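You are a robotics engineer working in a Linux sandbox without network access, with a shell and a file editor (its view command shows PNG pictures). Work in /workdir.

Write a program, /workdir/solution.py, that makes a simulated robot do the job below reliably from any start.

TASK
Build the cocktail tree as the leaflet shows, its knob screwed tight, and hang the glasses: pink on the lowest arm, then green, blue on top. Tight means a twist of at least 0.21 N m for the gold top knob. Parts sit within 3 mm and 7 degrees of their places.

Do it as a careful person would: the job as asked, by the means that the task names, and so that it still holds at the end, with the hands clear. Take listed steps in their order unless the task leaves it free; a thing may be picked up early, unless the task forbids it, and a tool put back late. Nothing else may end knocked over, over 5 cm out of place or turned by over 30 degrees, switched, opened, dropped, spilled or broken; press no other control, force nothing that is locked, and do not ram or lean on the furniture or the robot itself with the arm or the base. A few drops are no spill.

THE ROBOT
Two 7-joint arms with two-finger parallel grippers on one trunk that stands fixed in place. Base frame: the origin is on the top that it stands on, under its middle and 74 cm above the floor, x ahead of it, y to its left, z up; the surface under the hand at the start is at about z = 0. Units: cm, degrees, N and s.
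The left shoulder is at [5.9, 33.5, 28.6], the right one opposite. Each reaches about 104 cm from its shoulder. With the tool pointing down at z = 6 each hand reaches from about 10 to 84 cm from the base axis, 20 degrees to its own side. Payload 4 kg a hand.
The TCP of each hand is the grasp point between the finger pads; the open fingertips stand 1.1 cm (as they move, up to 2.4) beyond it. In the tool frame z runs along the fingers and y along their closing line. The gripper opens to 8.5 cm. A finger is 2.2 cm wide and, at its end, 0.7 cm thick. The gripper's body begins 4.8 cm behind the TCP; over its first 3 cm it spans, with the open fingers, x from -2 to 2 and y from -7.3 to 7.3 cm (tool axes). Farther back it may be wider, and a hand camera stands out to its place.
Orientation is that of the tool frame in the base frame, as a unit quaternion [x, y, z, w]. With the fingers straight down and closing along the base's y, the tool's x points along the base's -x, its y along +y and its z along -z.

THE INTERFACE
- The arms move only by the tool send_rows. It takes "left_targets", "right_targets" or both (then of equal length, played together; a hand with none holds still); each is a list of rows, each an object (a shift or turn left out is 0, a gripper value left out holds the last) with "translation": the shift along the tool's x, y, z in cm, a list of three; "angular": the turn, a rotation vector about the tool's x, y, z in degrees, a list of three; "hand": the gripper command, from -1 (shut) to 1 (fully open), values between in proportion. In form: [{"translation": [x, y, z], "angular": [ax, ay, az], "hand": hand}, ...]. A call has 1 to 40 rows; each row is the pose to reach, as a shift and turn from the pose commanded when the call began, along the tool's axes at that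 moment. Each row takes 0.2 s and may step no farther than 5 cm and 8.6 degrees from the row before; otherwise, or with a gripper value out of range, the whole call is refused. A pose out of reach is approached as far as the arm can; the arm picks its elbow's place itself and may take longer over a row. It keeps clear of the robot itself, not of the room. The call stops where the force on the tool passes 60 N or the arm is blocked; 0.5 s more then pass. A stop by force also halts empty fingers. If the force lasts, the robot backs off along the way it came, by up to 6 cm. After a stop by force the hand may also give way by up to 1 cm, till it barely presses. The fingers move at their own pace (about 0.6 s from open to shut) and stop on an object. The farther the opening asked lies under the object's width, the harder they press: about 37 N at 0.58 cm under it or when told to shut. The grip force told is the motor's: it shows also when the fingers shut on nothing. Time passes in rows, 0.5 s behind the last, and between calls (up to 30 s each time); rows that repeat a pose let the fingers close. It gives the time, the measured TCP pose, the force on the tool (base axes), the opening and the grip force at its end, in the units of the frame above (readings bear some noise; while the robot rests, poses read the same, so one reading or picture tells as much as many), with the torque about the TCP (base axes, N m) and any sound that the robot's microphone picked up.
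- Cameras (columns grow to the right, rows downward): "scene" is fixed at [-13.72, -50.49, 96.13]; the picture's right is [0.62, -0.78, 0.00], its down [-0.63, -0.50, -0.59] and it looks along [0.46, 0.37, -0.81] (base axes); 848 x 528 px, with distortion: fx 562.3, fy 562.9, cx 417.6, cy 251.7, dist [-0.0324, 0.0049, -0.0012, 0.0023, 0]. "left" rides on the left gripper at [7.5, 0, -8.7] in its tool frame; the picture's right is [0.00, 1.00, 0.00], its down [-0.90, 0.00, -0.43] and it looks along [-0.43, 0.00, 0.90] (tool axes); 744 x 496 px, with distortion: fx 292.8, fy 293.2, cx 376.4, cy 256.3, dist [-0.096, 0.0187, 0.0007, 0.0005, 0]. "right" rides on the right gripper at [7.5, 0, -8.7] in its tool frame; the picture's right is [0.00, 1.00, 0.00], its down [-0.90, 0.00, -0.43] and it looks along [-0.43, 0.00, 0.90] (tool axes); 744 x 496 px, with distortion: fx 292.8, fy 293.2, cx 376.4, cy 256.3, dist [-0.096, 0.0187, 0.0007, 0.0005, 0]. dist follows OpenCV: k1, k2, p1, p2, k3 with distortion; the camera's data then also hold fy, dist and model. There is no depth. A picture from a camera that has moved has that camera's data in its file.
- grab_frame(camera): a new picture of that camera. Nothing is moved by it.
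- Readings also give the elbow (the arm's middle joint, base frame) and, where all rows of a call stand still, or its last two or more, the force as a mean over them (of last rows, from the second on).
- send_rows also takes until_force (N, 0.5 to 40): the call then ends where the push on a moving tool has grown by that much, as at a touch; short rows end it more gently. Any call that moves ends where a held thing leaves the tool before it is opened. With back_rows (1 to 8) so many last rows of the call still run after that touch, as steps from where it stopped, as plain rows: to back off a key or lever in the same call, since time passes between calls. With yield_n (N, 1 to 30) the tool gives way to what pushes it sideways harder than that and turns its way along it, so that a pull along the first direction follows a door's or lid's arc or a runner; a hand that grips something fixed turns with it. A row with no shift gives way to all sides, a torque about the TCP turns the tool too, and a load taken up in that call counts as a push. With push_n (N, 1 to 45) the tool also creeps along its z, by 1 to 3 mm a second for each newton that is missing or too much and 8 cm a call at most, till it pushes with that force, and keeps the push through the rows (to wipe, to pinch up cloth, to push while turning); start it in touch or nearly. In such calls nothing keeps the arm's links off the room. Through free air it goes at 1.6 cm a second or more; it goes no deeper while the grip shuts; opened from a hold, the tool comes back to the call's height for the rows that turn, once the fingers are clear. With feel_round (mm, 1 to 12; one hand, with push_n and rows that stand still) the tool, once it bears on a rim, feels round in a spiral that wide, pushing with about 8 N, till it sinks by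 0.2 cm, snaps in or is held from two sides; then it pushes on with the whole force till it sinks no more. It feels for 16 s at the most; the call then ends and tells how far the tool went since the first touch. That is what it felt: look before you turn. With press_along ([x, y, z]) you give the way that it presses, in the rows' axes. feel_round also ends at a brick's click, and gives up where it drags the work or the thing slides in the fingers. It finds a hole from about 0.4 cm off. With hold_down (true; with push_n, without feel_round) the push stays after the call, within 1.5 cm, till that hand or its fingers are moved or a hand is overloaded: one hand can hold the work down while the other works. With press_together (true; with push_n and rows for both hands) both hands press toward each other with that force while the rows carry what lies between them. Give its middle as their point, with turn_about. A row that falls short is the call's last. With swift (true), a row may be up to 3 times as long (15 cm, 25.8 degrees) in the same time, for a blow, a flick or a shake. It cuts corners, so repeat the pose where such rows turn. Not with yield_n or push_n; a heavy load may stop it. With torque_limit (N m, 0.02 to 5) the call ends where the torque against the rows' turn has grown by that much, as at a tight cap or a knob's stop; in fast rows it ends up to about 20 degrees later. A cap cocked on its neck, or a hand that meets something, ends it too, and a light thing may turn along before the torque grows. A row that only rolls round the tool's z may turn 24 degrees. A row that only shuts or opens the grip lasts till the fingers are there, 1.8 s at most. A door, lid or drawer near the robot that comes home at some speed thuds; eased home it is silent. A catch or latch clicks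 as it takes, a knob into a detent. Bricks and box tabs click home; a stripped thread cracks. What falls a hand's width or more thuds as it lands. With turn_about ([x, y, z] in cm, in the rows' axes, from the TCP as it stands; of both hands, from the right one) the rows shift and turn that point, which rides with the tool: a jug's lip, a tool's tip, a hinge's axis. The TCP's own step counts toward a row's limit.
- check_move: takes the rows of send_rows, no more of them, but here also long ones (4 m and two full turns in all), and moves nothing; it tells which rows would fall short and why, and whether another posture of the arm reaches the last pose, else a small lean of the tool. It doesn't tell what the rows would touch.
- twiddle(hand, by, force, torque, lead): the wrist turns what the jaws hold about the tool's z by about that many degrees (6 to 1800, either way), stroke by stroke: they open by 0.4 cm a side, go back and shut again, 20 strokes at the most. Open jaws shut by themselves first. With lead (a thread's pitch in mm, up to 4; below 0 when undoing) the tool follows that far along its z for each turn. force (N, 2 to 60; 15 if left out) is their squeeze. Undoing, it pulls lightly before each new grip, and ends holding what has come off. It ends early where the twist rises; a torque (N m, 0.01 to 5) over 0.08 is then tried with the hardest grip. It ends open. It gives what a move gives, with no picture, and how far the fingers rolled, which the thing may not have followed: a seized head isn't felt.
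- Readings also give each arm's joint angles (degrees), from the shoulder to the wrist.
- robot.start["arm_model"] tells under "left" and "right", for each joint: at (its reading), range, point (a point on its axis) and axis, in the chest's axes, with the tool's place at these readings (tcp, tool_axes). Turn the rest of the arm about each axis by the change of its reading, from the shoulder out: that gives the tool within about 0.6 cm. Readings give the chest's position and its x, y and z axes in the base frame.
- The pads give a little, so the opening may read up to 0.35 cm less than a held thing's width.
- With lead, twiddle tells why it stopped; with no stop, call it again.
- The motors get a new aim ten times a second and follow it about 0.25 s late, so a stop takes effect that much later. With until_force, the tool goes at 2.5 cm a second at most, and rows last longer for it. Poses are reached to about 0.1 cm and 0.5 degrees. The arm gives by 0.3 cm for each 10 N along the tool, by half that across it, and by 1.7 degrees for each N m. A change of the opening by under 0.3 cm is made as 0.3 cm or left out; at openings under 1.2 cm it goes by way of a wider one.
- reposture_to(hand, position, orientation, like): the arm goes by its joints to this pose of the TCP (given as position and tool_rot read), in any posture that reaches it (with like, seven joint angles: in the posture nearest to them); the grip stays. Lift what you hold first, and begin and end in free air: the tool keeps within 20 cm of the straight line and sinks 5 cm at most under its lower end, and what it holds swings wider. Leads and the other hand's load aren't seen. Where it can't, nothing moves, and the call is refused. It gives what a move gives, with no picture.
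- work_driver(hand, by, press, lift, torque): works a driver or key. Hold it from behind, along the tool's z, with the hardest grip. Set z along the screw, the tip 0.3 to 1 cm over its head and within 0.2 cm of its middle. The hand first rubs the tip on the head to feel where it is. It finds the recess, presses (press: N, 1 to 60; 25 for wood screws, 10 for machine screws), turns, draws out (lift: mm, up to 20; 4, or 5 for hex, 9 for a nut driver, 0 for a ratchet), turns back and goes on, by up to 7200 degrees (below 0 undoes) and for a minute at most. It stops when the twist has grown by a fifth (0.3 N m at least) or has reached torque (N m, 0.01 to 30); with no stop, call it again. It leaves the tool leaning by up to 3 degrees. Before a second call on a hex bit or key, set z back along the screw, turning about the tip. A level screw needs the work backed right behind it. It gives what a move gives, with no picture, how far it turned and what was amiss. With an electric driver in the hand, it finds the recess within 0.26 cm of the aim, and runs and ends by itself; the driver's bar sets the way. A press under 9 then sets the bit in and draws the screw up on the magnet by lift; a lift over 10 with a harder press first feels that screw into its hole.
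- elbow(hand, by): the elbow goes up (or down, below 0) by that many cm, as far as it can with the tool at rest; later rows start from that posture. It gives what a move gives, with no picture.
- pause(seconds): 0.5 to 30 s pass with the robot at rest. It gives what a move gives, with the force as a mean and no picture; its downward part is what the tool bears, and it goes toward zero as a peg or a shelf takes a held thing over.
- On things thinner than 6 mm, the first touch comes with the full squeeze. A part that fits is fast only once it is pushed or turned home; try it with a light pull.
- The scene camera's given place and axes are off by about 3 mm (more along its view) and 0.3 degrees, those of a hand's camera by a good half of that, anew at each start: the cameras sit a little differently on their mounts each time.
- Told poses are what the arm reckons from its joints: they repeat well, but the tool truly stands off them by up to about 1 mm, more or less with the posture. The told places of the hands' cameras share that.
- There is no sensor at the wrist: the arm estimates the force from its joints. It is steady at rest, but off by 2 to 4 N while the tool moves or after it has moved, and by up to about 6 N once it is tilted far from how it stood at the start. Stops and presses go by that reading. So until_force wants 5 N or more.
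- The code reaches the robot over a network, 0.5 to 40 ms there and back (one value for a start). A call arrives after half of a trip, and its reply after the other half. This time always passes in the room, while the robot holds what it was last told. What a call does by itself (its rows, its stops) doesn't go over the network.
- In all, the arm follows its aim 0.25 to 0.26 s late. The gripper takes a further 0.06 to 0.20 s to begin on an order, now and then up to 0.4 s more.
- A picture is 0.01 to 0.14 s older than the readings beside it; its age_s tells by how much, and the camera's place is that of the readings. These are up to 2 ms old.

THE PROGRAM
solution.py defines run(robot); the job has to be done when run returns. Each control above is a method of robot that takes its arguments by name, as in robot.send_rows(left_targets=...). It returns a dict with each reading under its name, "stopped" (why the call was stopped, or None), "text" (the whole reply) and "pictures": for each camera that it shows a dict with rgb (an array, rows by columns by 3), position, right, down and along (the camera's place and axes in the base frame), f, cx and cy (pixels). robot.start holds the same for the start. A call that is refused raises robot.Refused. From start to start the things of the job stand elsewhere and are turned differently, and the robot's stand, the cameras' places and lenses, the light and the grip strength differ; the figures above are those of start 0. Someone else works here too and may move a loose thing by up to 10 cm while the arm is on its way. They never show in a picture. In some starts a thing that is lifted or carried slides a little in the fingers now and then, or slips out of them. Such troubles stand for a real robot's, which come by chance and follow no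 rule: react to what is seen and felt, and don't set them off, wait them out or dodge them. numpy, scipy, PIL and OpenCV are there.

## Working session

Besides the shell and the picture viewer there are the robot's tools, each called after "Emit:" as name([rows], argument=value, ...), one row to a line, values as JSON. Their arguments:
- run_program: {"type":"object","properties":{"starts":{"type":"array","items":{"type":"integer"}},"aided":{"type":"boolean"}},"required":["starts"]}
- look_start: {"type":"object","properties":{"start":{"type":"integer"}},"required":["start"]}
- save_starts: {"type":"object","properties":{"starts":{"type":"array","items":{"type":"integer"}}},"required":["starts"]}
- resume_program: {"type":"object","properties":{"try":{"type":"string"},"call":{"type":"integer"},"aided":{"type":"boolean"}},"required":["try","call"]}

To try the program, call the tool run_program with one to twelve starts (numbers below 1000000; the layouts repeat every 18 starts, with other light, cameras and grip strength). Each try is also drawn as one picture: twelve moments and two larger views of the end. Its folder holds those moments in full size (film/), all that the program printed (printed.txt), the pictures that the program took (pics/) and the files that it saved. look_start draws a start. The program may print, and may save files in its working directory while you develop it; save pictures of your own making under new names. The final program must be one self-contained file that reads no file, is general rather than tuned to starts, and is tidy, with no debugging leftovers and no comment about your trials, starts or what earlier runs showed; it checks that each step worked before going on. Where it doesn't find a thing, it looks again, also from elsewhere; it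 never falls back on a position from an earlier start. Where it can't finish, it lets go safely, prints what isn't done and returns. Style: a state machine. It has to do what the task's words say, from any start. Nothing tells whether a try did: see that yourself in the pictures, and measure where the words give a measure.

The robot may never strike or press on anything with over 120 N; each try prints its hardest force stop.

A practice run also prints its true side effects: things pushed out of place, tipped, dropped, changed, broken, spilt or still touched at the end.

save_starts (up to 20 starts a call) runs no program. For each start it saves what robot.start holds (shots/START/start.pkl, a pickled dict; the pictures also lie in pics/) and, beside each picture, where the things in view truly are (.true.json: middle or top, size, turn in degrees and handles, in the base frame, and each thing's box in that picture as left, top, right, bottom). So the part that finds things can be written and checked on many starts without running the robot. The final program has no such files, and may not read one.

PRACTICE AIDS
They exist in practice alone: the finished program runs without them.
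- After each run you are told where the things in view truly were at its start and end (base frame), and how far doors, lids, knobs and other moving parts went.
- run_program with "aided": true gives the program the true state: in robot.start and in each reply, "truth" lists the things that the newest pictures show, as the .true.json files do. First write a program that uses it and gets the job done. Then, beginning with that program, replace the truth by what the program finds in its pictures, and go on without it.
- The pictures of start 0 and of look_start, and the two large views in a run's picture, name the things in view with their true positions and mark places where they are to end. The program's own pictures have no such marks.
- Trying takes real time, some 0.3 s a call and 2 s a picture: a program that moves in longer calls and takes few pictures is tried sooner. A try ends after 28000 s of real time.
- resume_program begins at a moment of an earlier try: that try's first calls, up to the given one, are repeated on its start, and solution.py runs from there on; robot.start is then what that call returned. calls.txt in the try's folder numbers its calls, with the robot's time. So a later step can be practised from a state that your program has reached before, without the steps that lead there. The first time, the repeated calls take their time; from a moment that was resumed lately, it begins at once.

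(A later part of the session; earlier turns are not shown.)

```bash
cd /workdir && ls && wc -l src/*.py && cat src/10_model.py src/15_looks.py
```

```text
dev
pics
runs
shots
solution.py
src
start0
  267 src/10_model.py
  116 src/15_looks.py
  251 src/20_plan.py
   98 src/30_motion.py
  215 src/35_bench.py
  171 src/40_view.py
   37 src/45_eyes.py
  284 src/50_find.py
  320 src/60_job.py
 1759 total
"""Builds the cocktail tree: spacer, arm, spacer, arm, spacer, arm, knob, then the glasses.

Lengths are in cm and angles in degrees. A pose is a 4 x 4 matrix in the base frame. A part's own
frame has its origin in the middle of its underside, z up, and x along a tree arm.
"""
from dataclasses import dataclass, field

import cv2
import numpy as np
from scipy import ndimage
from scipy.spatial.transform import Rotation

# ---------------------------------------------------------------- the kit

BASE_RADIUS, BASE_TOP = 7.47, 2.4
POST_RADIUS, POST_SHOULDER, STUD_FOOT, STUD_TOP, STUD_RADIUS = 0.808, 18.9, 19.5, 20.7, 0.4
SPACER_RADIUS, SPACER_HEIGHT = 1.23, 4.5
ARM_HEIGHT, BAR_HALF_WIDTH, HUB_RADIUS = 1.2, 0.58, 1.55
RING_DISTANCE, RING_RADIUS, RING_BORE = 8.5, 2.67, 2.2
KNOB_RADIUS, KNOB_HEIGHT, THREAD_LENGTH = 1.58, 4.3, 0.74
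GLASS_RADIUS, GLASS_HEIGHT, GLASS_SHOULDER = 2.9, 6.6, 2.8
LEVEL_HEIGHT, LEVEL_TURN = SPACER_HEIGHT + ARM_HEIGHT, 60.0
LEAFLET_WIDTH, LEAFLET_DEPTH, LEAFLET_HEIGHT = 42.0, 19.3, 26.5
LEAFLET_SLOPE = 0.577   # of its face: back for each cm up
THREAD_PITCH, TIGHT_TORQUE = 1.25, 0.35     # mm, and N m with a margin over the 0.21 asked
COLOURS = ("pink", "green", "blue")
KIT = {"spacer": 3, "arm": 3, "knob": 1, "pink": 2, "green": 2, "blue": 2}
HANDS = ("left", "right")
FULL_OPENING = 8.52
CAMERA_PLACE = np.array([7.5, 0.0, -8.7])   # in the tool frame
UP = np.array([0.0, 0.0, 1.0])


@dataclass(frozen=True)
class Shape:
    """How a kind of part is held, and the room that it takes."""
    radius: float
    height: float
    width: float        # between the pads
    opening: float      # of the fingers, before and after the hold
    pad_depth: float    # from the fingertips back to the grip point
    grips: list         # (x, z, tilt), best first: the grip point in the part's frame, and the tool's tilt
    balls: list         # (x, y, z, radius) that cover the part
    lying: tuple = ()   # when it lies on its side: the height of its middle, and the lean of its axis


def polygon(sides):
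    """A regular outline of radius 1 with a side facing x."""
    angles = (np.arange(sides) + 0.5) * 2 * np.pi / sides
    return np.stack([np.cos(angles), np.sin(angles)], 1)


GLASS = Shape(GLASS_RADIUS, GLASS_HEIGHT, width=5.7, opening=8.0, pad_depth=1.4, lying=(2.5, 83),
              grips=[(0, 6.1, tilt) for tilt in (-30, -15, -45, 0, 20, 42)],
              balls=[(0, 0, 1.5, 2.1), (0, 0, 3.8, 2.7)] + [(x, y, 5.7, 1.3) for x, y in 1.8 * polygon(8)])
SHAPES = {
    "spacer": Shape(SPACER_RADIUS, SPACER_HEIGHT, width=2.45, opening=4.6, pad_depth=1.2, lying=(SPACER_RADIUS, 90),
                    grips=[(0, 2.8, tilt) for tilt in (-45, -55, -25, 0, 25, 45)],
                    balls=[(0, 0, 1.0, 1.45), (0, 0, 2.25, 1.3), (0, 0, 3.5, 1.45)]),
    "arm": Shape(RING_DISTANCE + RING_RADIUS, ARM_HEIGHT, width=1.2, opening=3.4, pad_depth=0.3,
                 grips=[(4, 0.75, tilt) for tilt in (-20, -32, -8, 10, 35)] + [(-4, 0.75, tilt) for tilt in (0, 20, 40)],
                 balls=[(x, 0, 0.6, 0.9) for x in np.arange(-6, 6.1, 1.5)]
                 + [(end * RING_DISTANCE + x, y, 0.6, 0.8) for end in (-1, 1) for x, y in 2.2 * polygon(10)]),
    "knob": Shape(KNOB_RADIUS, KNOB_HEIGHT, width=3.12, opening=5.4, pad_depth=1.2, lying=(KNOB_RADIUS, 90),
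                  grips=[(0, 2.7, tilt) for tilt in (0, -20, 20, -42, 42)],
                  balls=[(0, 0, 1.1, 1.5), (0, 0, 2.7, 1.8)]),
    **dict.fromkeys(COLOURS, GLASS),
}


# ---------------------------------------------------------------- poses

def unit(v):
    v = np.asarray(v, float)
    return v / np.maximum(np.linalg.norm(v, axis=-1, keepdims=True), 1e-9)


def make_pose(position=(0, 0, 0), turn=(0, 0, 0)):
    """A pose from a position and a rotation vector or matrix."""
    pose = np.eye(4)
    turn = np.asarray(turn, float)
    pose[:3, :3] = turn if turn.ndim == 2 else Rotation.from_rotvec(turn, degrees=True).as_matrix()
    pose[:3, 3] = position
    return pose


def upright(position, yaw=0.0):
    return make_pose(position, (0, 0, yaw))


def shifted(pose, by):
    pose = np.array(pose)
    pose[..., :3, 3] += by
    return pose


def carry(pose, points):
    """Points given in a pose's frame, in the frame outside it; poses may be stacked."""
    return np.asarray(points, float) @ np.swapaxes(pose[..., :3, :3], -1, -2) + pose[..., None, :3, 3]


def apart(first, second):
    """How far two poses lie apart, in cm and in degrees."""
    return np.linalg.norm(first[:3, 3] - second[:3, 3]), np.linalg.norm(turn_of(np.linalg.inv(first) @ second))


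def turn_of(pose):
    return Rotation.from_matrix(pose[..., :3, :3]).as_rotvec(degrees=True)


def yaw_of(pose):
    return np.degrees(np.arctan2(pose[1, 0], pose[0, 0]))


def lean_of(pose):
    return np.degrees(np.arccos(np.clip(pose[2, 2], -1, 1)))


def heading(yaw):
    return np.array([np.cos(np.radians(yaw)), np.sin(np.radians(yaw)), 0.0])


def wrap(angle, period=360.0):
    return (angle + period / 2) % period - period / 2


def tool_pose(position, camera_side, tilt):
    """The tool pointing down, its camera toward the yaw camera_side, then tilted; below 0 the camera goes down."""
    down = upright(position, camera_side) @ make_pose(turn=(180, 0, 0))
    return down @ make_pose(turn=(0, tilt, 0))


# ---------------------------------------------------------------- the robot's build

def fingertip(opening):
    """How far the fingertips stand beyond the TCP: they swing forward as they shut."""
    return min(2.4, np.sqrt(5.715 ** 2 - (opening / 2 - 0.5) ** 2) - 3.2)


def hand_balls(opening):
    """Balls (x, y, z, radius) in the tool frame that cover the gripper, its camera and the wrist."""
    tip, half = fingertip(opening), opening / 2
    knuckle = np.array([half + 2.1, tip - 5.0])
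    crank = np.array([6.2, -6.6 - 0.2 * opening])
    quarter = [(0.65, half + 0.4, tip - 0.45, 0.45)]
    quarter += [(0.4, half + 0.75, tip - back, 0.75) for back in (1.4, 2.5, 3.6)]
    quarter += [(0.8, *(knuckle + share * (crank - knuckle)), 1.1) for share in (0, 0.5, 1)]
    quarter += [(0.8, half + 0.6, tip - 4.8, 1.0), (0.8, half / 2 + 1.2, tip / 2 - 6.2, 1.1)]
    balls = [(sx * x, sy * y, z, r) for x, y, z, r in quarter for sx in (-1, 1) for sy in (-1, 1)]
    balls += [(0, y, -6.7, 2.0) for y in (-1.2, 1.2)] + [(0, y, -8.6, 2.1) for y in (-2.4, 2.4)]
    balls += [(0, 0, z, 4.0) for z in (-11.7, -14.5, -17.5, -21)]
    balls += [(-4.2, y, z, 1.5) for y in (-0.8, 0.8) for z in (-8.9, -11)]
    balls += [(8.1, 0, -9.7, 2.1), (5.3, 0, -11, 1.2)] + [(5.6, y, -15, 2.5) for y in (-2.8, 0, 2.8)]
    return np.array(balls)


def place_balls(pose, balls):
    balls = np.asarray(balls, float)
    centres = carry(pose, balls[:, :3])
    return np.concatenate([centres, np.broadcast_to(balls[:, 3:], centres.shape[:-1] + (1,))], -1)


def joint_turns(axis, angles):
    """Stacked rotation matrices about one axis."""
    return Rotation.from_rotvec(np.outer(angles, axis), degrees=True).as_matrix()


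class Kinematics:
    """One arm's joints, from the model that the robot tells."""
    # (from, to, share of the way, radius) between shoulder 0, elbow 1, wrist 2 and TCP 3
    LINK_BALLS = np.array([(0, 1, 0.3, 6.5), (0, 1, 0.47, 6.3), (0, 1, 0.65, 6.0), (0, 1, 0.82, 6.5),
                           (0, 1, 1.0, 7.0), (1, 2, 0.22, 6.3), (1, 2, 0.44, 5.4), (1, 2, 0.64, 5.0),
                           (1, 2, 0.82, 5.4), (1, 2, 1.0, 6.0), (2, 3, 0.18, 5.0)])

    def __init__(self, start, hand):
        model = start["arm_model"][hand]
        back = make_pose(start["chest position"], np.array(start["chest axes"]).T)
        self.axes, self.points = [], []
        for axis, point, angle in zip(unit(model["axis"]), np.array(model["point"]), model["at"]):
            self.axes.append(back[:3, :3] @ axis)
            self.points.append(carry(back, [point])[0])
            back = back @ make_pose(point, -angle * axis) @ make_pose(-point)
        self.tool = back @ make_pose(model["tcp"], Rotation.from_matrix(np.array(model["tool_axes"]).T).as_matrix())
        self.low, self.high = np.array(model["range"]).T
        self.signs = np.sign([axis[1 if joint % 2 else 2] for joint, axis in enumerate(self.axes)])
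        self.shoulder = np.array([*self.points[0][:2], self.points[1][2]])
        self.lengths = np.diff([self.points[1][2], self.points[3][2], self.points[5][2], self.tool[2, 3]])

    def forward(self, joints):
        """Tool poses, joint points and joint axes for stacked joint angles."""
        joints = np.atleast_2d(joints)
        frame = np.tile(np.eye(4), (len(joints), 1, 1))
        points, axes = [], []
        for axis, point, angles in zip(self.axes, self.points, joints.T):
            points.append(frame[:, :3, :3] @ point + frame[:, :3, 3])
            axes.append(frame[:, :3, :3] @ axis)
            step = np.tile(np.eye(4), (len(joints), 1, 1))
            step[:, :3, :3] = joint_turns(axis, angles)
            step[:, :3, 3] = point - step[:, :3, :3] @ point
            frame = frame @ step
        return frame @ self.tool, np.stack(points, 1), np.stack(axes, 1)

    def link_balls(self, joints):
        """Balls that cover the upper arm and the forearm, and the tool poses."""
        tools, points, _ = self.forward(joints)
        corners = np.concatenate([points[:, [1, 3, 5]], tools[:, None, :3, 3]], 1)
        first, second = (corners[:, self.LINK_BALLS[:, k].astype(int)] for k in (0, 1))
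        centres = first + self.LINK_BALLS[:, 2:3] * (second - first)
        radii = np.broadcast_to(self.LINK_BALLS[:, 3:], centres.shape[:-1] + (1,))
        return np.concatenate([centres, radii], -1), tools

    def follow(self, joints, poses, rounds=3):
        """The joint angles that reach the poses by the least change, and whether they do."""
        joints = np.array(joints, float)
        for left in range(rounds, -1, -1):
            tools, points, axes = self.forward(joints)
            miss = np.hstack([(poses[:, :3, 3] - tools[:, :3, 3]) / 30,
                              np.radians(turn_of(poses[:, :3, :3] @ np.swapaxes(tools[:, :3, :3], 1, 2)))])
            if not left:
                return joints, np.linalg.norm(miss, axis=1) < 0.004
            rates = np.concatenate([np.cross(axes, tools[:, None, :3, 3] - points) / 30, axes], 2)
            square = np.swapaxes(rates, 1, 2) @ rates + 1e-4 * np.eye(6)
            joints += np.degrees(rates @ np.linalg.solve(square, miss[..., None]))[..., 0]

    def room(self, joints):
        """Degrees left to the nearest end of a joint's range."""
        return np.minimum(joints - self.low, self.high - joints).min(-1)

    def postures(self, poses, swivels=(0, -22, 22, -48, 48)):
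        """Joint angles for tool poses: (index of the pose, elbow swivel from straight up, angles)."""
        upper, fore, hand = self.lengths
        index = np.repeat(np.arange(len(poses)), len(swivels))
        swivel = np.tile(np.array(swivels, float), len(poses))
        span = poses[index, :3, 3] - hand * poses[index, :3, 2] - self.shoulder
        length = np.linalg.norm(span, axis=1)
        near = (length < upper + fore - 1.0) & (length > 24.5)
        if not near.any():
            return index[near], swivel[near], np.zeros((0, 7))
        index, swivel, span, length = index[near], swivel[near], span[near], length[near, None]
        along = span / length
        rise = unit(UP - along * along[:, 2:])
        foot = (upper ** 2 - fore ** 2 + length ** 2) / (2 * length)
        angle = np.radians(swivel)[:, None]
        elbow = foot * along + np.sqrt(upper ** 2 - foot ** 2) * (np.cos(angle) * rise + np.sin(angle) * np.cross(rise, along))

        def aim(frame, direction, side):
            x, y, z = np.einsum("nji,nj->in", frame, unit(direction))
            swing, bend = np.degrees([np.arctan2(side * y, side * x), side * np.arccos(np.clip(z, -1, 1))])
            return [swing, bend], frame @ joint_turns(UP, swing) @ joint_turns((0, 1, 0), bend)

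        found = []
        for shoulder_side in (1, -1):
            first, frame = aim(np.tile(np.eye(3), (len(index), 1, 1)), elbow, shoulder_side)
            second, frame = aim(frame, span - elbow, 1)
            for wrist_side in (1, -1):
                third, last = aim(frame, poses[index, :3, 2], wrist_side)
                roll = np.swapaxes(last, 1, 2) @ poses[index, :3, :3] @ self.tool[:3, :3].T
                found.append(np.stack(first + second + third + [np.degrees(np.arctan2(roll[:, 1, 0], roll[:, 0, 0]))], 1))
        joints = np.vstack(found) * self.signs
        index, swivel = np.tile(index, 4), np.tile(swivel, 4)
        keep = (self.room(joints) > 0) & (np.abs(joints[:, 2]) < 110) & (np.abs(joints[:, 4]) < 125)
        if not keep.any():
            return index[keep], swivel[keep], joints[keep]
        joints, reached = self.follow(joints[keep], poses[index[keep]])
        return index[keep][reached], swivel[keep][reached], joints[reached]


# ---------------------------------------------------------------- how things look

def solid(*profile):
    """Closes a profile of (radius, height) over the axis."""
    return [(0, profile[0][1]), *profile, (0, profile[-1][1])]


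def tube(bore, radius, height):
    return [(bore, 0), (radius, 0), (radius, height), (bore, height)]


def sweep(colour, outline, profile, pose=np.eye(4)):
    """A closed surface as a grid of corners: an outline, scaled along a profile of (scale, height)."""
    ends = np.array(profile + profile[:1], float)
    levels = np.vstack([np.linspace(first, second, int(np.linalg.norm(second - first) / 2.6) + 1, endpoint=False)
                        for first, second in zip(ends, ends[1:])])
    flat = levels[:, None, :1] * outline
    return colour, carry(pose, np.concatenate([flat, np.broadcast_to(levels[:, None, 1:], flat[..., :1].shape)], -1))


def glass_surfaces(colour):
    return [sweep(colour, polygon(32), solid((1.63, 0), (1.95, GLASS_SHOULDER - 0.1), (2.5, GLASS_SHOULDER),
                                             (GLASS_RADIUS, GLASS_HEIGHT)))]


def pad_surfaces(opening):
    """The two finger pads, in the tool frame."""
    bend = np.radians(np.linspace(0, 90, 5))
    corner = np.stack([0.5 + 0.6 * np.cos(bend), 0.6 * np.sin(bend) - 0.6], 1)
    outline = np.vstack([(1.1, -3.7), (1.1, -2.1), corner, corner[::-1] * (-1, 1), (-1.1, -2.1), (-1.1, -3.7)])
    return [sweep("black", outline + (0, 1.8), solid((1, 0), (1, 0.7)), make_pose((0, y, fingertip(opening) - 1.8), (90, 0, 0)))
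            for y in (opening / 2 + 0.7, -opening / 2)]


BAR_OUTLINE = polygon(4) * np.sqrt(2) * (ARM_HEIGHT / 2, BAR_HALF_WIDTH)
SURFACES = {
    "base": [sweep("black", polygon(64), solid((BASE_RADIUS, 0), (BASE_RADIUS, BASE_TOP - 0.08), (BASE_RADIUS - 0.08, BASE_TOP))),
             sweep("gold", polygon(6), solid((POST_RADIUS, BASE_TOP), (POST_RADIUS, POST_SHOULDER), (0.55, STUD_FOOT))),
             sweep("steel", polygon(16), solid((STUD_RADIUS, STUD_FOOT), (STUD_RADIUS, STUD_TOP)))],
    "spacer": [sweep("black", polygon(32), tube(0.87, SPACER_RADIUS, SPACER_HEIGHT))],
    "arm": [sweep("gold", polygon(24), solid((HUB_RADIUS, 0), (HUB_RADIUS, ARM_HEIGHT)))]
    + [sweep("gold", polygon(32), tube(RING_BORE, RING_RADIUS, ARM_HEIGHT), upright((end * RING_DISTANCE, 0, 0)))
       for end in (-1, 1)]
    + [sweep("gold", BAR_OUTLINE, solid((1, 1.3), (1, 6.1)), make_pose((0, 0, ARM_HEIGHT / 2), (0, 90 * end, 0)))
       for end in (-1, 1)],
    "knob": [sweep("gold", polygon(32), solid((1.2, 0), (1.2, 1.1), (1.08, 1.3), (KNOB_RADIUS, 2.0), (KNOB_RADIUS, 3.3),
                                              (1.3, 3.85), (0.7, 4.2), (0.1, KNOB_HEIGHT)))],
    **{colour: glass_surfaces(colour) for colour in COLOURS},
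}
TINTS = ("black", "gold", *COLOURS)
BLACK, GOLD, NO_TINT = 0, 1, -1
OUTLINE_STEP = 1.5      # pixels


def tinted(balls, tint=NO_TINT):
    balls = np.asarray(balls, float).reshape(-1, 4)
    return np.hstack([balls, np.full((len(balls), 1), tint)])


class Mesh:
    """The quads of some surfaces, and the edges between them."""

    def __init__(self, surfaces):
        quads, tints, edges, sides = [], [], [], []
        for colour, grid in surfaces:
            around = np.roll(grid, -1, 1)
            number = len(tints) + np.arange(grid[..., 0].size).reshape(grid.shape[:2])
            quads.append(np.stack([grid, around, np.roll(around, -1, 0), np.roll(grid, -1, 0)], 2).reshape(-1, 4, 3))
            edges += [quads[-1][:, [0, 1]], quads[-1][:, [3, 0]]]
            sides += [np.stack([number, np.roll(number, 1, axis)], -1).reshape(-1, 2) for axis in (0, 1)]
            tints += [TINTS.index(colour) if colour in TINTS else NO_TINT] * number.size
        self.quads, self.tints, self.edges, self.sides = np.vstack(quads), np.array(tints), np.vstack(edges), np.vstack(sides)
        self.middles = self.quads.mean(1)
        self.pivot = (self.middles.min(0) + self.middles.max(0)) / 2
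        self.normals = np.cross(self.quads[:, 2] - self.quads[:, 0], self.quads[:, 3] - self.quads[:, 1])

    def paint(self, view, pose):
        """A picture of the number of the nearest quad, -1 where there is none; and which quads face the camera."""
        rays = self.middles - carry(np.linalg.inv(pose), [view.origin])
        facing = (rays * self.normals).sum(1) < 0
        order = np.flatnonzero(facing)
        order = order[np.argsort(-np.linalg.norm(rays[order], axis=1))]
        pixels = view.project(carry(pose, self.quads[order]))
        sane = (np.abs(pixels) < 2000).all((1, 2))
        numbers = np.full(view.rgb.shape[:2], -1, np.int32)
        for number, corners in zip(order[sane].tolist(), np.round(pixels[sane] * 16).astype(np.int32)):
            cv2.fillConvexPoly(numbers, corners, number, shift=4)
        return numbers, facing

    def outline(self, view, pose):
        """Points (own frame) along the visible outline, with their outward normals in the picture and their tints."""
        numbers, facing = self.paint(view, pose)
        front = facing[self.sides]
        rim = front[:, 0] != front[:, 1]
        edges = np.where(front[rim, :1, None], self.edges[rim], self.edges[rim, ::-1])
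        ends = view.project(carry(pose, edges))
        run = ends[:, 1] - ends[:, 0]
        lengths = np.where(view.shows(ends).any(1), np.minimum(np.linalg.norm(run, axis=1), 200), 0)
        reached = np.concatenate([[0], np.cumsum(lengths)])
        marks = np.arange(0.5, reached[-1], OUTLINE_STEP)
        which = np.searchsorted(reached, marks) - 1
        share = ((marks - reached[which]) / lengths[which])[:, None]
        points = edges[which, 0] + share * (edges[which, 1] - edges[which, 0])
        normals, tints = unit(run[which] @ [[0, 1], [-1, 0]]), self.tints[self.sides[rim][which, 0]]

        beside = view.project(carry(pose, points)) + 1.7 * normals
        behind = numbers[view.index(beside)]
        eye = carry(np.linalg.inv(pose), [view.origin])
        farther = np.linalg.norm(self.middles[behind] - eye, axis=1) > np.linalg.norm(points - eye, axis=1) + 1
        seen = view.shows(beside) & (tints != NO_TINT) & ((behind < 0) | (farther & (self.tints[behind] != tints)))
        return points[seen], normals[seen], tints[seen]


MESHES = {kind: Mesh(surfaces) for kind, surfaces in SURFACES.items()}
```

```bash
cd /workdir && cat src/20_plan.py src/30_motion.py
```

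```text
# ---------------------------------------------------------------- what is in the way

@dataclass(eq=False)
class Thing:
    """A part of the kit, or the tree's base."""
    kind: str
    pose: np.ndarray
    anchor: "Thing" = None      # what carries it on the tree: the base, or an arm

    def middle(self):
        return carry(self.pose, [(0, 0, BASE_TOP / 2 if self.kind == "base" else SHAPES[self.kind].height / 2)])[0]

    def cover(self):
        """Tinted balls that cover it in a picture."""
        if self.kind != "base":
            return tinted(place_balls(self.pose, SHAPES[self.kind].balls), MESHES[self.kind].tints[0])
        disc = [(*radius * corner, 1.2, 1.7) for radius in (2, 4, 6) for corner in polygon(3 * radius)]
        post = [(0, 0, z, 0.9) for z in np.arange(BASE_TOP, STUD_TOP, 1.1)]
        return np.vstack([tinted(place_balls(self.pose, disc), BLACK), tinted(place_balls(self.pose, post), GOLD)])

    def overlaps(self, thing):
        balls = self.cover()
        return (ball_gaps(balls[:, :3], thing.cover()[:, :4]) - balls[:, 3]).min() < -1.2

    def solids(self, margin):
        """Upright rounded slabs that cover it: (x0, y0, x1, y1, radius, bottom, top, margin)."""
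        def slab(first, second, radius, bottom, top):
            (x0, y0, z0), (x1, y1, z1) = carry(self.pose, [first, second])
            return x0, y0, x1, y1, radius, min(z0, z1) + bottom, max(z0, z1) + top, margin

        def disc(x, radius, bottom, top):
            return slab((x, 0, 0), (x, 0, 0), radius, bottom, top)

        if self.kind == "base":
            return [disc(0, BASE_RADIUS, 0, BASE_TOP), disc(0, POST_RADIUS, 0, STUD_TOP)]
        shape = SHAPES[self.kind]
        if self.kind == "arm":
            return [slab((-6, 0, 0), (6, 0, 0), BAR_HALF_WIDTH, 0, ARM_HEIGHT), disc(0, HUB_RADIUS, 0, ARM_HEIGHT),
                    disc(-RING_DISTANCE, RING_RADIUS, 0, ARM_HEIGHT), disc(RING_DISTANCE, RING_RADIUS, 0, ARM_HEIGHT)]
        if lean_of(self.pose) > 30:
            return [slab((0, 0, 0.5), (0, 0, shape.height - 0.5), shape.radius, -shape.radius, shape.radius)]
        return [disc(0, shape.radius, 0, shape.height)]


@dataclass
class Room:
    """The walls behind and to the left of the table, and the leaflets' poses (middle of the front edge)."""
    back: float
    side: float
    leaflets: list
    clutter: list = field(default_factory=list)     # solids over what is no part of the kit

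    def leaflet_faces(self):
        """For each leaflet the planes (outward normal, offset) of the wedge that it fills."""
        slope = unit([-1, 0, LEAFLET_SLOPE])
        faces = np.array([(*slope, 0), (0, 1, 0, LEAFLET_WIDTH / 2), (0, -1, 0, LEAFLET_WIDTH / 2),
                          (0, 0, 1, LEAFLET_HEIGHT), (1, 0, 0, LEAFLET_DEPTH), (-1, 0, 0, 0)])
        normals = [faces[:, :3] @ pose[:3, :3].T for pose in self.leaflets]
        return [(n, faces[:, 3] + n @ pose[:3, 3]) for n, pose in zip(normals, self.leaflets)]


MAST_SOLIDS = [(0, 0, 0, 0, 5.05, 0, 6.3, 0.4), (0, 0, 0, 0, 3.3, 6.3, 9.2, 0.4), (-9, 0, 5.7, 0, 1.7, 9.1, 11, 0.4),
               *((-10, y, 6.5, y, 1.0, 9.1, 11, 0.4) for y in (-1.7, 1.7))]
MAST_BALLS = ([(-0.2 - 0.254 * (z - 10), 0, z, 2.3) for z in range(12, 90, 3)]
              + [(-12, y, 83, 7.5) for y in (-4, 4)])


class Obstacles:
    """All that a moving arm must keep clear of. Slack is the distance less the margin due to a thing."""
    TABLE_MARGIN, WALL_MARGIN, ROBOT_MARGIN, FAR = 0.1, 1.2, 1.5, 7.0

    def __init__(self, room, supports, solids, balls):
        """The table and the supports are what a load may rest on."""
        self.room = room
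        self.solids = np.array(supports + solids, np.float32)
        self.balls = np.array(balls, np.float32)
        self.faces = room.leaflet_faces()
        self.bearing = [0] + [3 + len(self.faces) + k for k in range(len(supports))]

    def slack(self, balls):
        """For stacked sets of balls, the slack to each obstacle; FAR where it is plainly ample."""
        balls = balls.astype(np.float32)
        centres, radii = np.ascontiguousarray(balls[..., :3]), balls[..., 3]
        x, y, z = (np.ascontiguousarray(balls[..., k]) for k in range(3))
        low, high = centres.min((0, 1)) - radii.max() - self.FAR, centres.max((0, 1)) + radii.max() + self.FAR
        columns = [z - self.TABLE_MARGIN, self.room.back - x - self.WALL_MARGIN, self.room.side - y - self.WALL_MARGIN]
        for normals, offsets in self.faces:
            planes = [x * nx + y * ny + z * nz - offset for (nx, ny, nz), offset in zip(normals.tolist(), offsets.tolist())]
            columns.append(np.maximum.reduce(planes) - self.WALL_MARGIN)
        for x0, y0, x1, y1, radius, bottom, top, margin in self.solids:
            if (top < low[2] or min(x0, x1) - radius > high[0] or max(x0, x1) + radius < low[0]
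                    or min(y0, y1) - radius > high[1] or max(y0, y1) + radius < low[1]):
                columns.append(None)
                continue
            dx, dy = x - x0, y - y0
            if x0 != x1 or y0 != y1:
                share = np.clip((dx * (x1 - x0) + dy * (y1 - y0)) / ((x1 - x0) ** 2 + (y1 - y0) ** 2), 0, 1)
                dx, dy = dx - share * (x1 - x0), dy - share * (y1 - y0)
            beside, above = np.sqrt(dx * dx + dy * dy) - radius, np.maximum(bottom - z, z - top)
            outside = np.sqrt(np.maximum(beside, 0) ** 2 + np.maximum(above, 0) ** 2)
            columns.append(outside + np.minimum(np.maximum(beside, above), 0) - margin)
        reach = self.balls[:, 3:]
        near = self.balls[((self.balls[:, :3] + reach > low) & (self.balls[:, :3] - reach < high)).all(1)]
        columns.append(ball_gaps(centres, near) - self.ROBOT_MARGIN if len(near) else None)
        return np.stack([np.full(len(balls), self.FAR) if column is None else (column - radii).min(-1)
                         for column in columns], -1)


def ball_gaps(points, balls):
    """The distance from each point to the nearest ball's surface; both may be stacked."""
    centres = balls[..., :3]
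    squares = ((points ** 2).sum(-1)[..., None] - 2 * points @ np.swapaxes(centres, -1, -2)
               + (centres ** 2).sum(-1)[..., None, :])
    return (np.sqrt(np.maximum(squares, 0)) - balls[..., None, :, 3]).min(-1)


def crowding(slack):
    """A cost that grows as things get near, and is infinite where a margin is broken."""
    return np.where(slack.min(-1) > 0, np.exp(-np.clip(slack, 0, 30) / 1.2).sum(-1), np.inf)


# ---------------------------------------------------------------- planning

@dataclass
class Approach:
    """A way to a tool pose: by the joints to its first waypoint, then in straight lines."""
    hand: str
    index: int          # of the goal among those offered
    waypoints: list     # tool poses; the last is the goal
    joints: np.ndarray  # at the first waypoint
    cost: float


class Planner:
    """Plans the moves of one arm among obstacles, with an optional load (balls in the tool frame)."""
    TRANSIT_SLACK, LINK_ALLOWANCE, JOINT_ROOM = 2.2, 1.2, 6.0

    def __init__(self, hand, kinematics, obstacles, openings, load=None):
        self.hand, self.kinematics, self.obstacles, self.load = hand, kinematics, obstacles, load
        self.balls = np.unique(np.vstack([hand_balls(opening) for opening in openings]), axis=0)

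    def hand_slack(self, tools, may_rest=False):
        slack = self.obstacles.slack(place_balls(tools, self.balls))
        if self.load is None:
            return slack
        load_slack = self.obstacles.slack(place_balls(tools, self.load))
        if may_rest:
            load_slack[:, self.obstacles.bearing] = np.inf
        return np.minimum(slack, load_slack)

    def link_slack(self, joints):
        """The slack of the links to the obstacles, and of the hand to its own upper arm."""
        links, tools = self.kinematics.link_balls(joints)
        coarse = self.balls[self.balls[:, 3] > 0.7]
        hand = place_balls(tools, coarse if self.load is None else np.vstack([coarse, self.load]))
        own = (ball_gaps(hand[..., :3], links[:, :5]) - hand[..., 3]).min(-1, keepdims=True)
        return np.hstack([self.obstacles.slack(links[:, 2:]) - self.LINK_ALLOWANCE, own - 1.0]), tools

    def slack(self, joints):
        links, tools = self.link_slack(joints)
        return np.minimum(links.min(1), self.hand_slack(tools).min(1))

    def approaches(self, goals, offsets, costs, now):
        """The feasible approaches to the goals, best first.

        offsets[i] lists the waypoints of goal i as shifts from it, beginning nearest to the goal.
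        """
        goals, offsets = np.array(goals), np.array(offsets, float)
        corners = np.concatenate([np.zeros((len(goals), 1, 3)), offsets], 1)
        steps = [corners[:, 0]]
        for first, second in zip(np.swapaxes(corners, 0, 1), np.swapaxes(corners, 0, 1)[1:]):
            count = int(np.ceil(np.linalg.norm(second - first, axis=1).max() / 1.6))
            steps += [first + (second - first) * k / count for k in range(1, count + 1)]
        steps = np.stack(steps, 1)

        alive, least = np.arange(len(goals)), None
        for step in range(steps.shape[1]):
            slack = self.hand_slack(shifted(goals[alive], steps[alive, step]), may_rest=True)
            least = slack if least is None else np.minimum(least, slack)
            free = least.min(1) > 0
            alive, least, slack = alive[free], least[free], slack[free]
            if not len(alive):
                return []
        hand_cost = np.asarray(costs, float)[alive] + crowding(least) + 1.5 * np.clip(3 - slack.min(1), 0, 3)

        which, swivel, joints = self.kinematics.postures(goals[alive])
        index, cost = alive[which], hand_cost[which] + np.abs(swivel) / 45
        worst = np.zeros(len(index))
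        for step in sorted({*range(0, steps.shape[1], 3), steps.shape[1] - 1}):
            if not len(index):
                return []
            joints, reached = self.kinematics.follow(joints, shifted(goals[index], steps[index, step]))
            room = np.minimum(self.kinematics.room(joints), joints[:, 3] - 16)
            strain = crowding(self.link_slack(joints)[0]) + np.clip(20 - room, 0, 20) / 10
            worst = np.maximum(worst, np.where(reached & (room > self.JOINT_ROOM), strain, np.inf))
            index, cost, joints, worst = (a[np.isfinite(worst)] for a in (index, cost, joints, worst))
        cost = cost + worst + np.abs(joints - now).max(1, initial=0) / 150
        return [Approach(self.hand, index[k], [shifted(goals[index[k]], s) for s in corners[index[k], ::-1]],
                         joints[k], cost[k]) for k in np.argsort(cost)[:40]]

    def transit(self, start, goal, random):
        """Joint waypoints from start to goal through free air, or None."""
        ends = np.array([start, goal])
        spare = np.minimum(self.slack(ends) - 0.15, self.TRANSIT_SLACK)

        def free(first, second):
            joints = np.linspace(first, second, int(np.abs(second - first).max() / 2.5) + 2)
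            away = np.abs(joints[:, None] - ends).max(2)
            needed = np.minimum((spare + away / 15).min(1), self.TRANSIT_SLACK)
            return all((self.slack(joints[k::4]) >= needed[k::4]).all() for k in range(min(4, len(joints))))

        path = [ends[0], ends[1]] if free(*ends) else self._search(ends, free, random)
        if path is None:
            return None
        short = [path[0]]
        while len(path) > 1:
            far = next((k for k in range(len(path) - 1, 1, -1) if free(path[0], path[k])), 1)
            path = path[far:]
            short += self._split(short[-1], path[0])
        return short[1:]

    def _search(self, ends, free, random):
        """Grows a tree of free moves from each end until the two meet."""
        trees = [[[ends[0]]], [[ends[1]]]]
        for attempt in range(260):
            sample = ends[0] + random.uniform(0, 1, 7) * (ends[1] - ends[0])
            sample += (0.4 + attempt / 130) * random.normal((0, -12, 0, -15, 0, 0, 0), (18, 14, 15, 18, 18, 20, 20))
            sample = np.clip(sample, self.kinematics.low + 8, self.kinematics.high - 8)
            joined = []
            for tree in trees:
                nearest = min(tree, key=lambda path: np.abs(path[-1] - sample) @ (3, 3, 2, 2, 1, 1, 0.4))
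                for share in (1, 0.35):
                    point = nearest[-1] + share * (sample - nearest[-1])
                    if free(nearest[-1], point):
                        tree.append(nearest + [point])
                        joined += [tree[-1]] if share == 1 else []
                        break
            if len(joined) == 2:
                return joined[0] + joined[1][-2::-1]
        return None

    def _split(self, first, second):
        """Cuts a joint move into pieces over which the tool neither strays nor sinks much."""
        track = self.kinematics.forward(np.linspace(first, second, 15))[0][:, :3, 3]
        stray = np.linalg.norm(track - np.linspace(track[0], track[-1], 15), axis=1).max()
        if stray < 14 and track[:, 2].min() > track[[0, -1], 2].min() - 3:
            return [second]
        middle = (first + second) / 2
        return self._split(first, middle) + self._split(middle, second)


# ---------------------------------------------------------------- moving

class Trouble(Exception):
    """A step did not work out."""


class Body:
    """The robot's two arms: readings, the pose last commanded, and the basic moves."""

    def __init__(self, robot):
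        self.robot, self.reading = robot, robot.start
        self.kinematics = {hand: Kinematics(robot.start, hand) for hand in HANDS}
        self.commanded = {hand: self.tool(hand) for hand in HANDS}

    def tool(self, hand):
        turn = Rotation.from_quat(self.reading[hand + "_tool_rot"]).as_matrix()
        return make_pose(self.reading[hand + "_position"], turn)

    def joints(self, hand):
        return np.array(self.reading[hand + "_joint angles"], float)

    def opening(self, hand):
        return float(np.clip(self.reading[hand + "_finger_gap"], 0, FULL_OPENING))

    def balls(self, hand):
        """Balls that cover an arm and its hand as they stand."""
        links = self.kinematics[hand].link_balls(self.joints(hand))[0][0]
        return np.vstack([links, place_balls(self.tool(hand), hand_balls(self.opening(hand)))])

    def columns(self):
        """The arms' fixed columns and shoulders, as solids."""
        solids = []
        for x, y, z in (k.shoulder for k in self.kinematics.values()):
            solids += [(x, y, x, y, 4.65, 0, z, 0.4), (x - 4, y - 1, x - 4, y + 1, 2.6, 0, 13, 0.4),
                       (x, y, x, y, 5.4, z - 9, z, 0.4), (x, y, x, y, 6.3, z - 5.5, z + 6, 0.4)]
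        return solids

    def call(self, control, hand, target, arguments):
        """Runs a control that should leave the hand at target; returns why it stopped early, if it did."""
        try:
            self.reading = getattr(self.robot, control)(**arguments)
        except self.robot.Refused as refusal:
            raise Trouble(f"{control} was refused: {refusal}") from refusal
        stopped = self.reading["stopped"]
        there = target is not None and np.linalg.norm(target[:3, 3] - self.tool(hand)[:3, 3]) < 0.5
        self.commanded[hand] = target if there and not stopped else self.tool(hand)
        return stopped

    def line(self, hand, target, pace=2.5, **options):
        """Moves the tool in a straight line, pace cm a row; returns why it stopped early, if it did."""
        step = np.linalg.inv(self.commanded[hand]) @ target
        shift, turn = step[:3, 3], turn_of(step)
        count = int(np.ceil(max(min(np.linalg.norm(shift) / pace, 40), np.linalg.norm(turn) / 6, 1)))
        rows = [{"translation": (shift * k / count).tolist(), "angular": (turn * k / count).tolist()}
                for k in range(1, count + 1)]
        stopped = self.call("send_rows", hand, target, {hand + "_targets": rows, **options})
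        if not stopped and np.linalg.norm(target[:3, 3] - self.tool(hand)[:3, 3]) > 1.0:
            return "the move fell short"
        return stopped

    def move(self, hand, target, **options):
        """A straight move that nothing should stop."""
        stopped = self.line(hand, target, **options)
        if stopped:
            raise Trouble(f"the {hand} hand was stopped: {stopped}")

    def settle(self, hand, target):
        """Takes out what the last move has left between the tool and its target."""
        for _ in range(2):
            miss = np.linalg.inv(self.tool(hand)) @ target
            if np.linalg.norm(miss[:3, 3]) < 0.06 and np.linalg.norm(turn_of(miss)) < 0.4:
                return
            self.move(hand, self.commanded[hand] @ miss)

    def fingers(self, hand, opening):
        row = {"hand": float(np.clip(2 * opening / FULL_OPENING - 1, -1, 1))}
        return self.call("send_rows", hand, self.commanded[hand], {hand + "_targets": [row] * 3})

    def reposture(self, hand, joints, halvings=3):
        """Goes by the joints to a posture, in halves if the robot finds no way there in one."""
        target = self.kinematics[hand].forward(joints)[0][0]
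        try:
            stopped = self.call("reposture_to", hand, target, {
                "hand": hand, "position": target[:3, 3].tolist(), "like": joints.tolist(),
                "orientation": Rotation.from_matrix(target[:3, :3]).as_quat().tolist()})
        except Trouble:
            if not halvings:
                raise
            self.reposture(hand, (self.joints(hand) + joints) / 2, halvings - 1)
            return self.reposture(hand, joints, halvings - 1)
        if stopped:
            raise Trouble(f"the {hand} arm was stopped on its way: {stopped}")

    def twiddle(self, hand, degrees):
        """Turns the knob, clockwise if degrees is above 0; tells how far, and whether it came tight."""
        stopped = self.call("twiddle", hand, None, {"hand": hand, "by": degrees, "torque": TIGHT_TORQUE,
                                                    "lead": float(np.copysign(THREAD_PITCH, degrees))})
        return abs(self.reading.get("fingers rolled", 0)), "torque" in (stopped or "")
```

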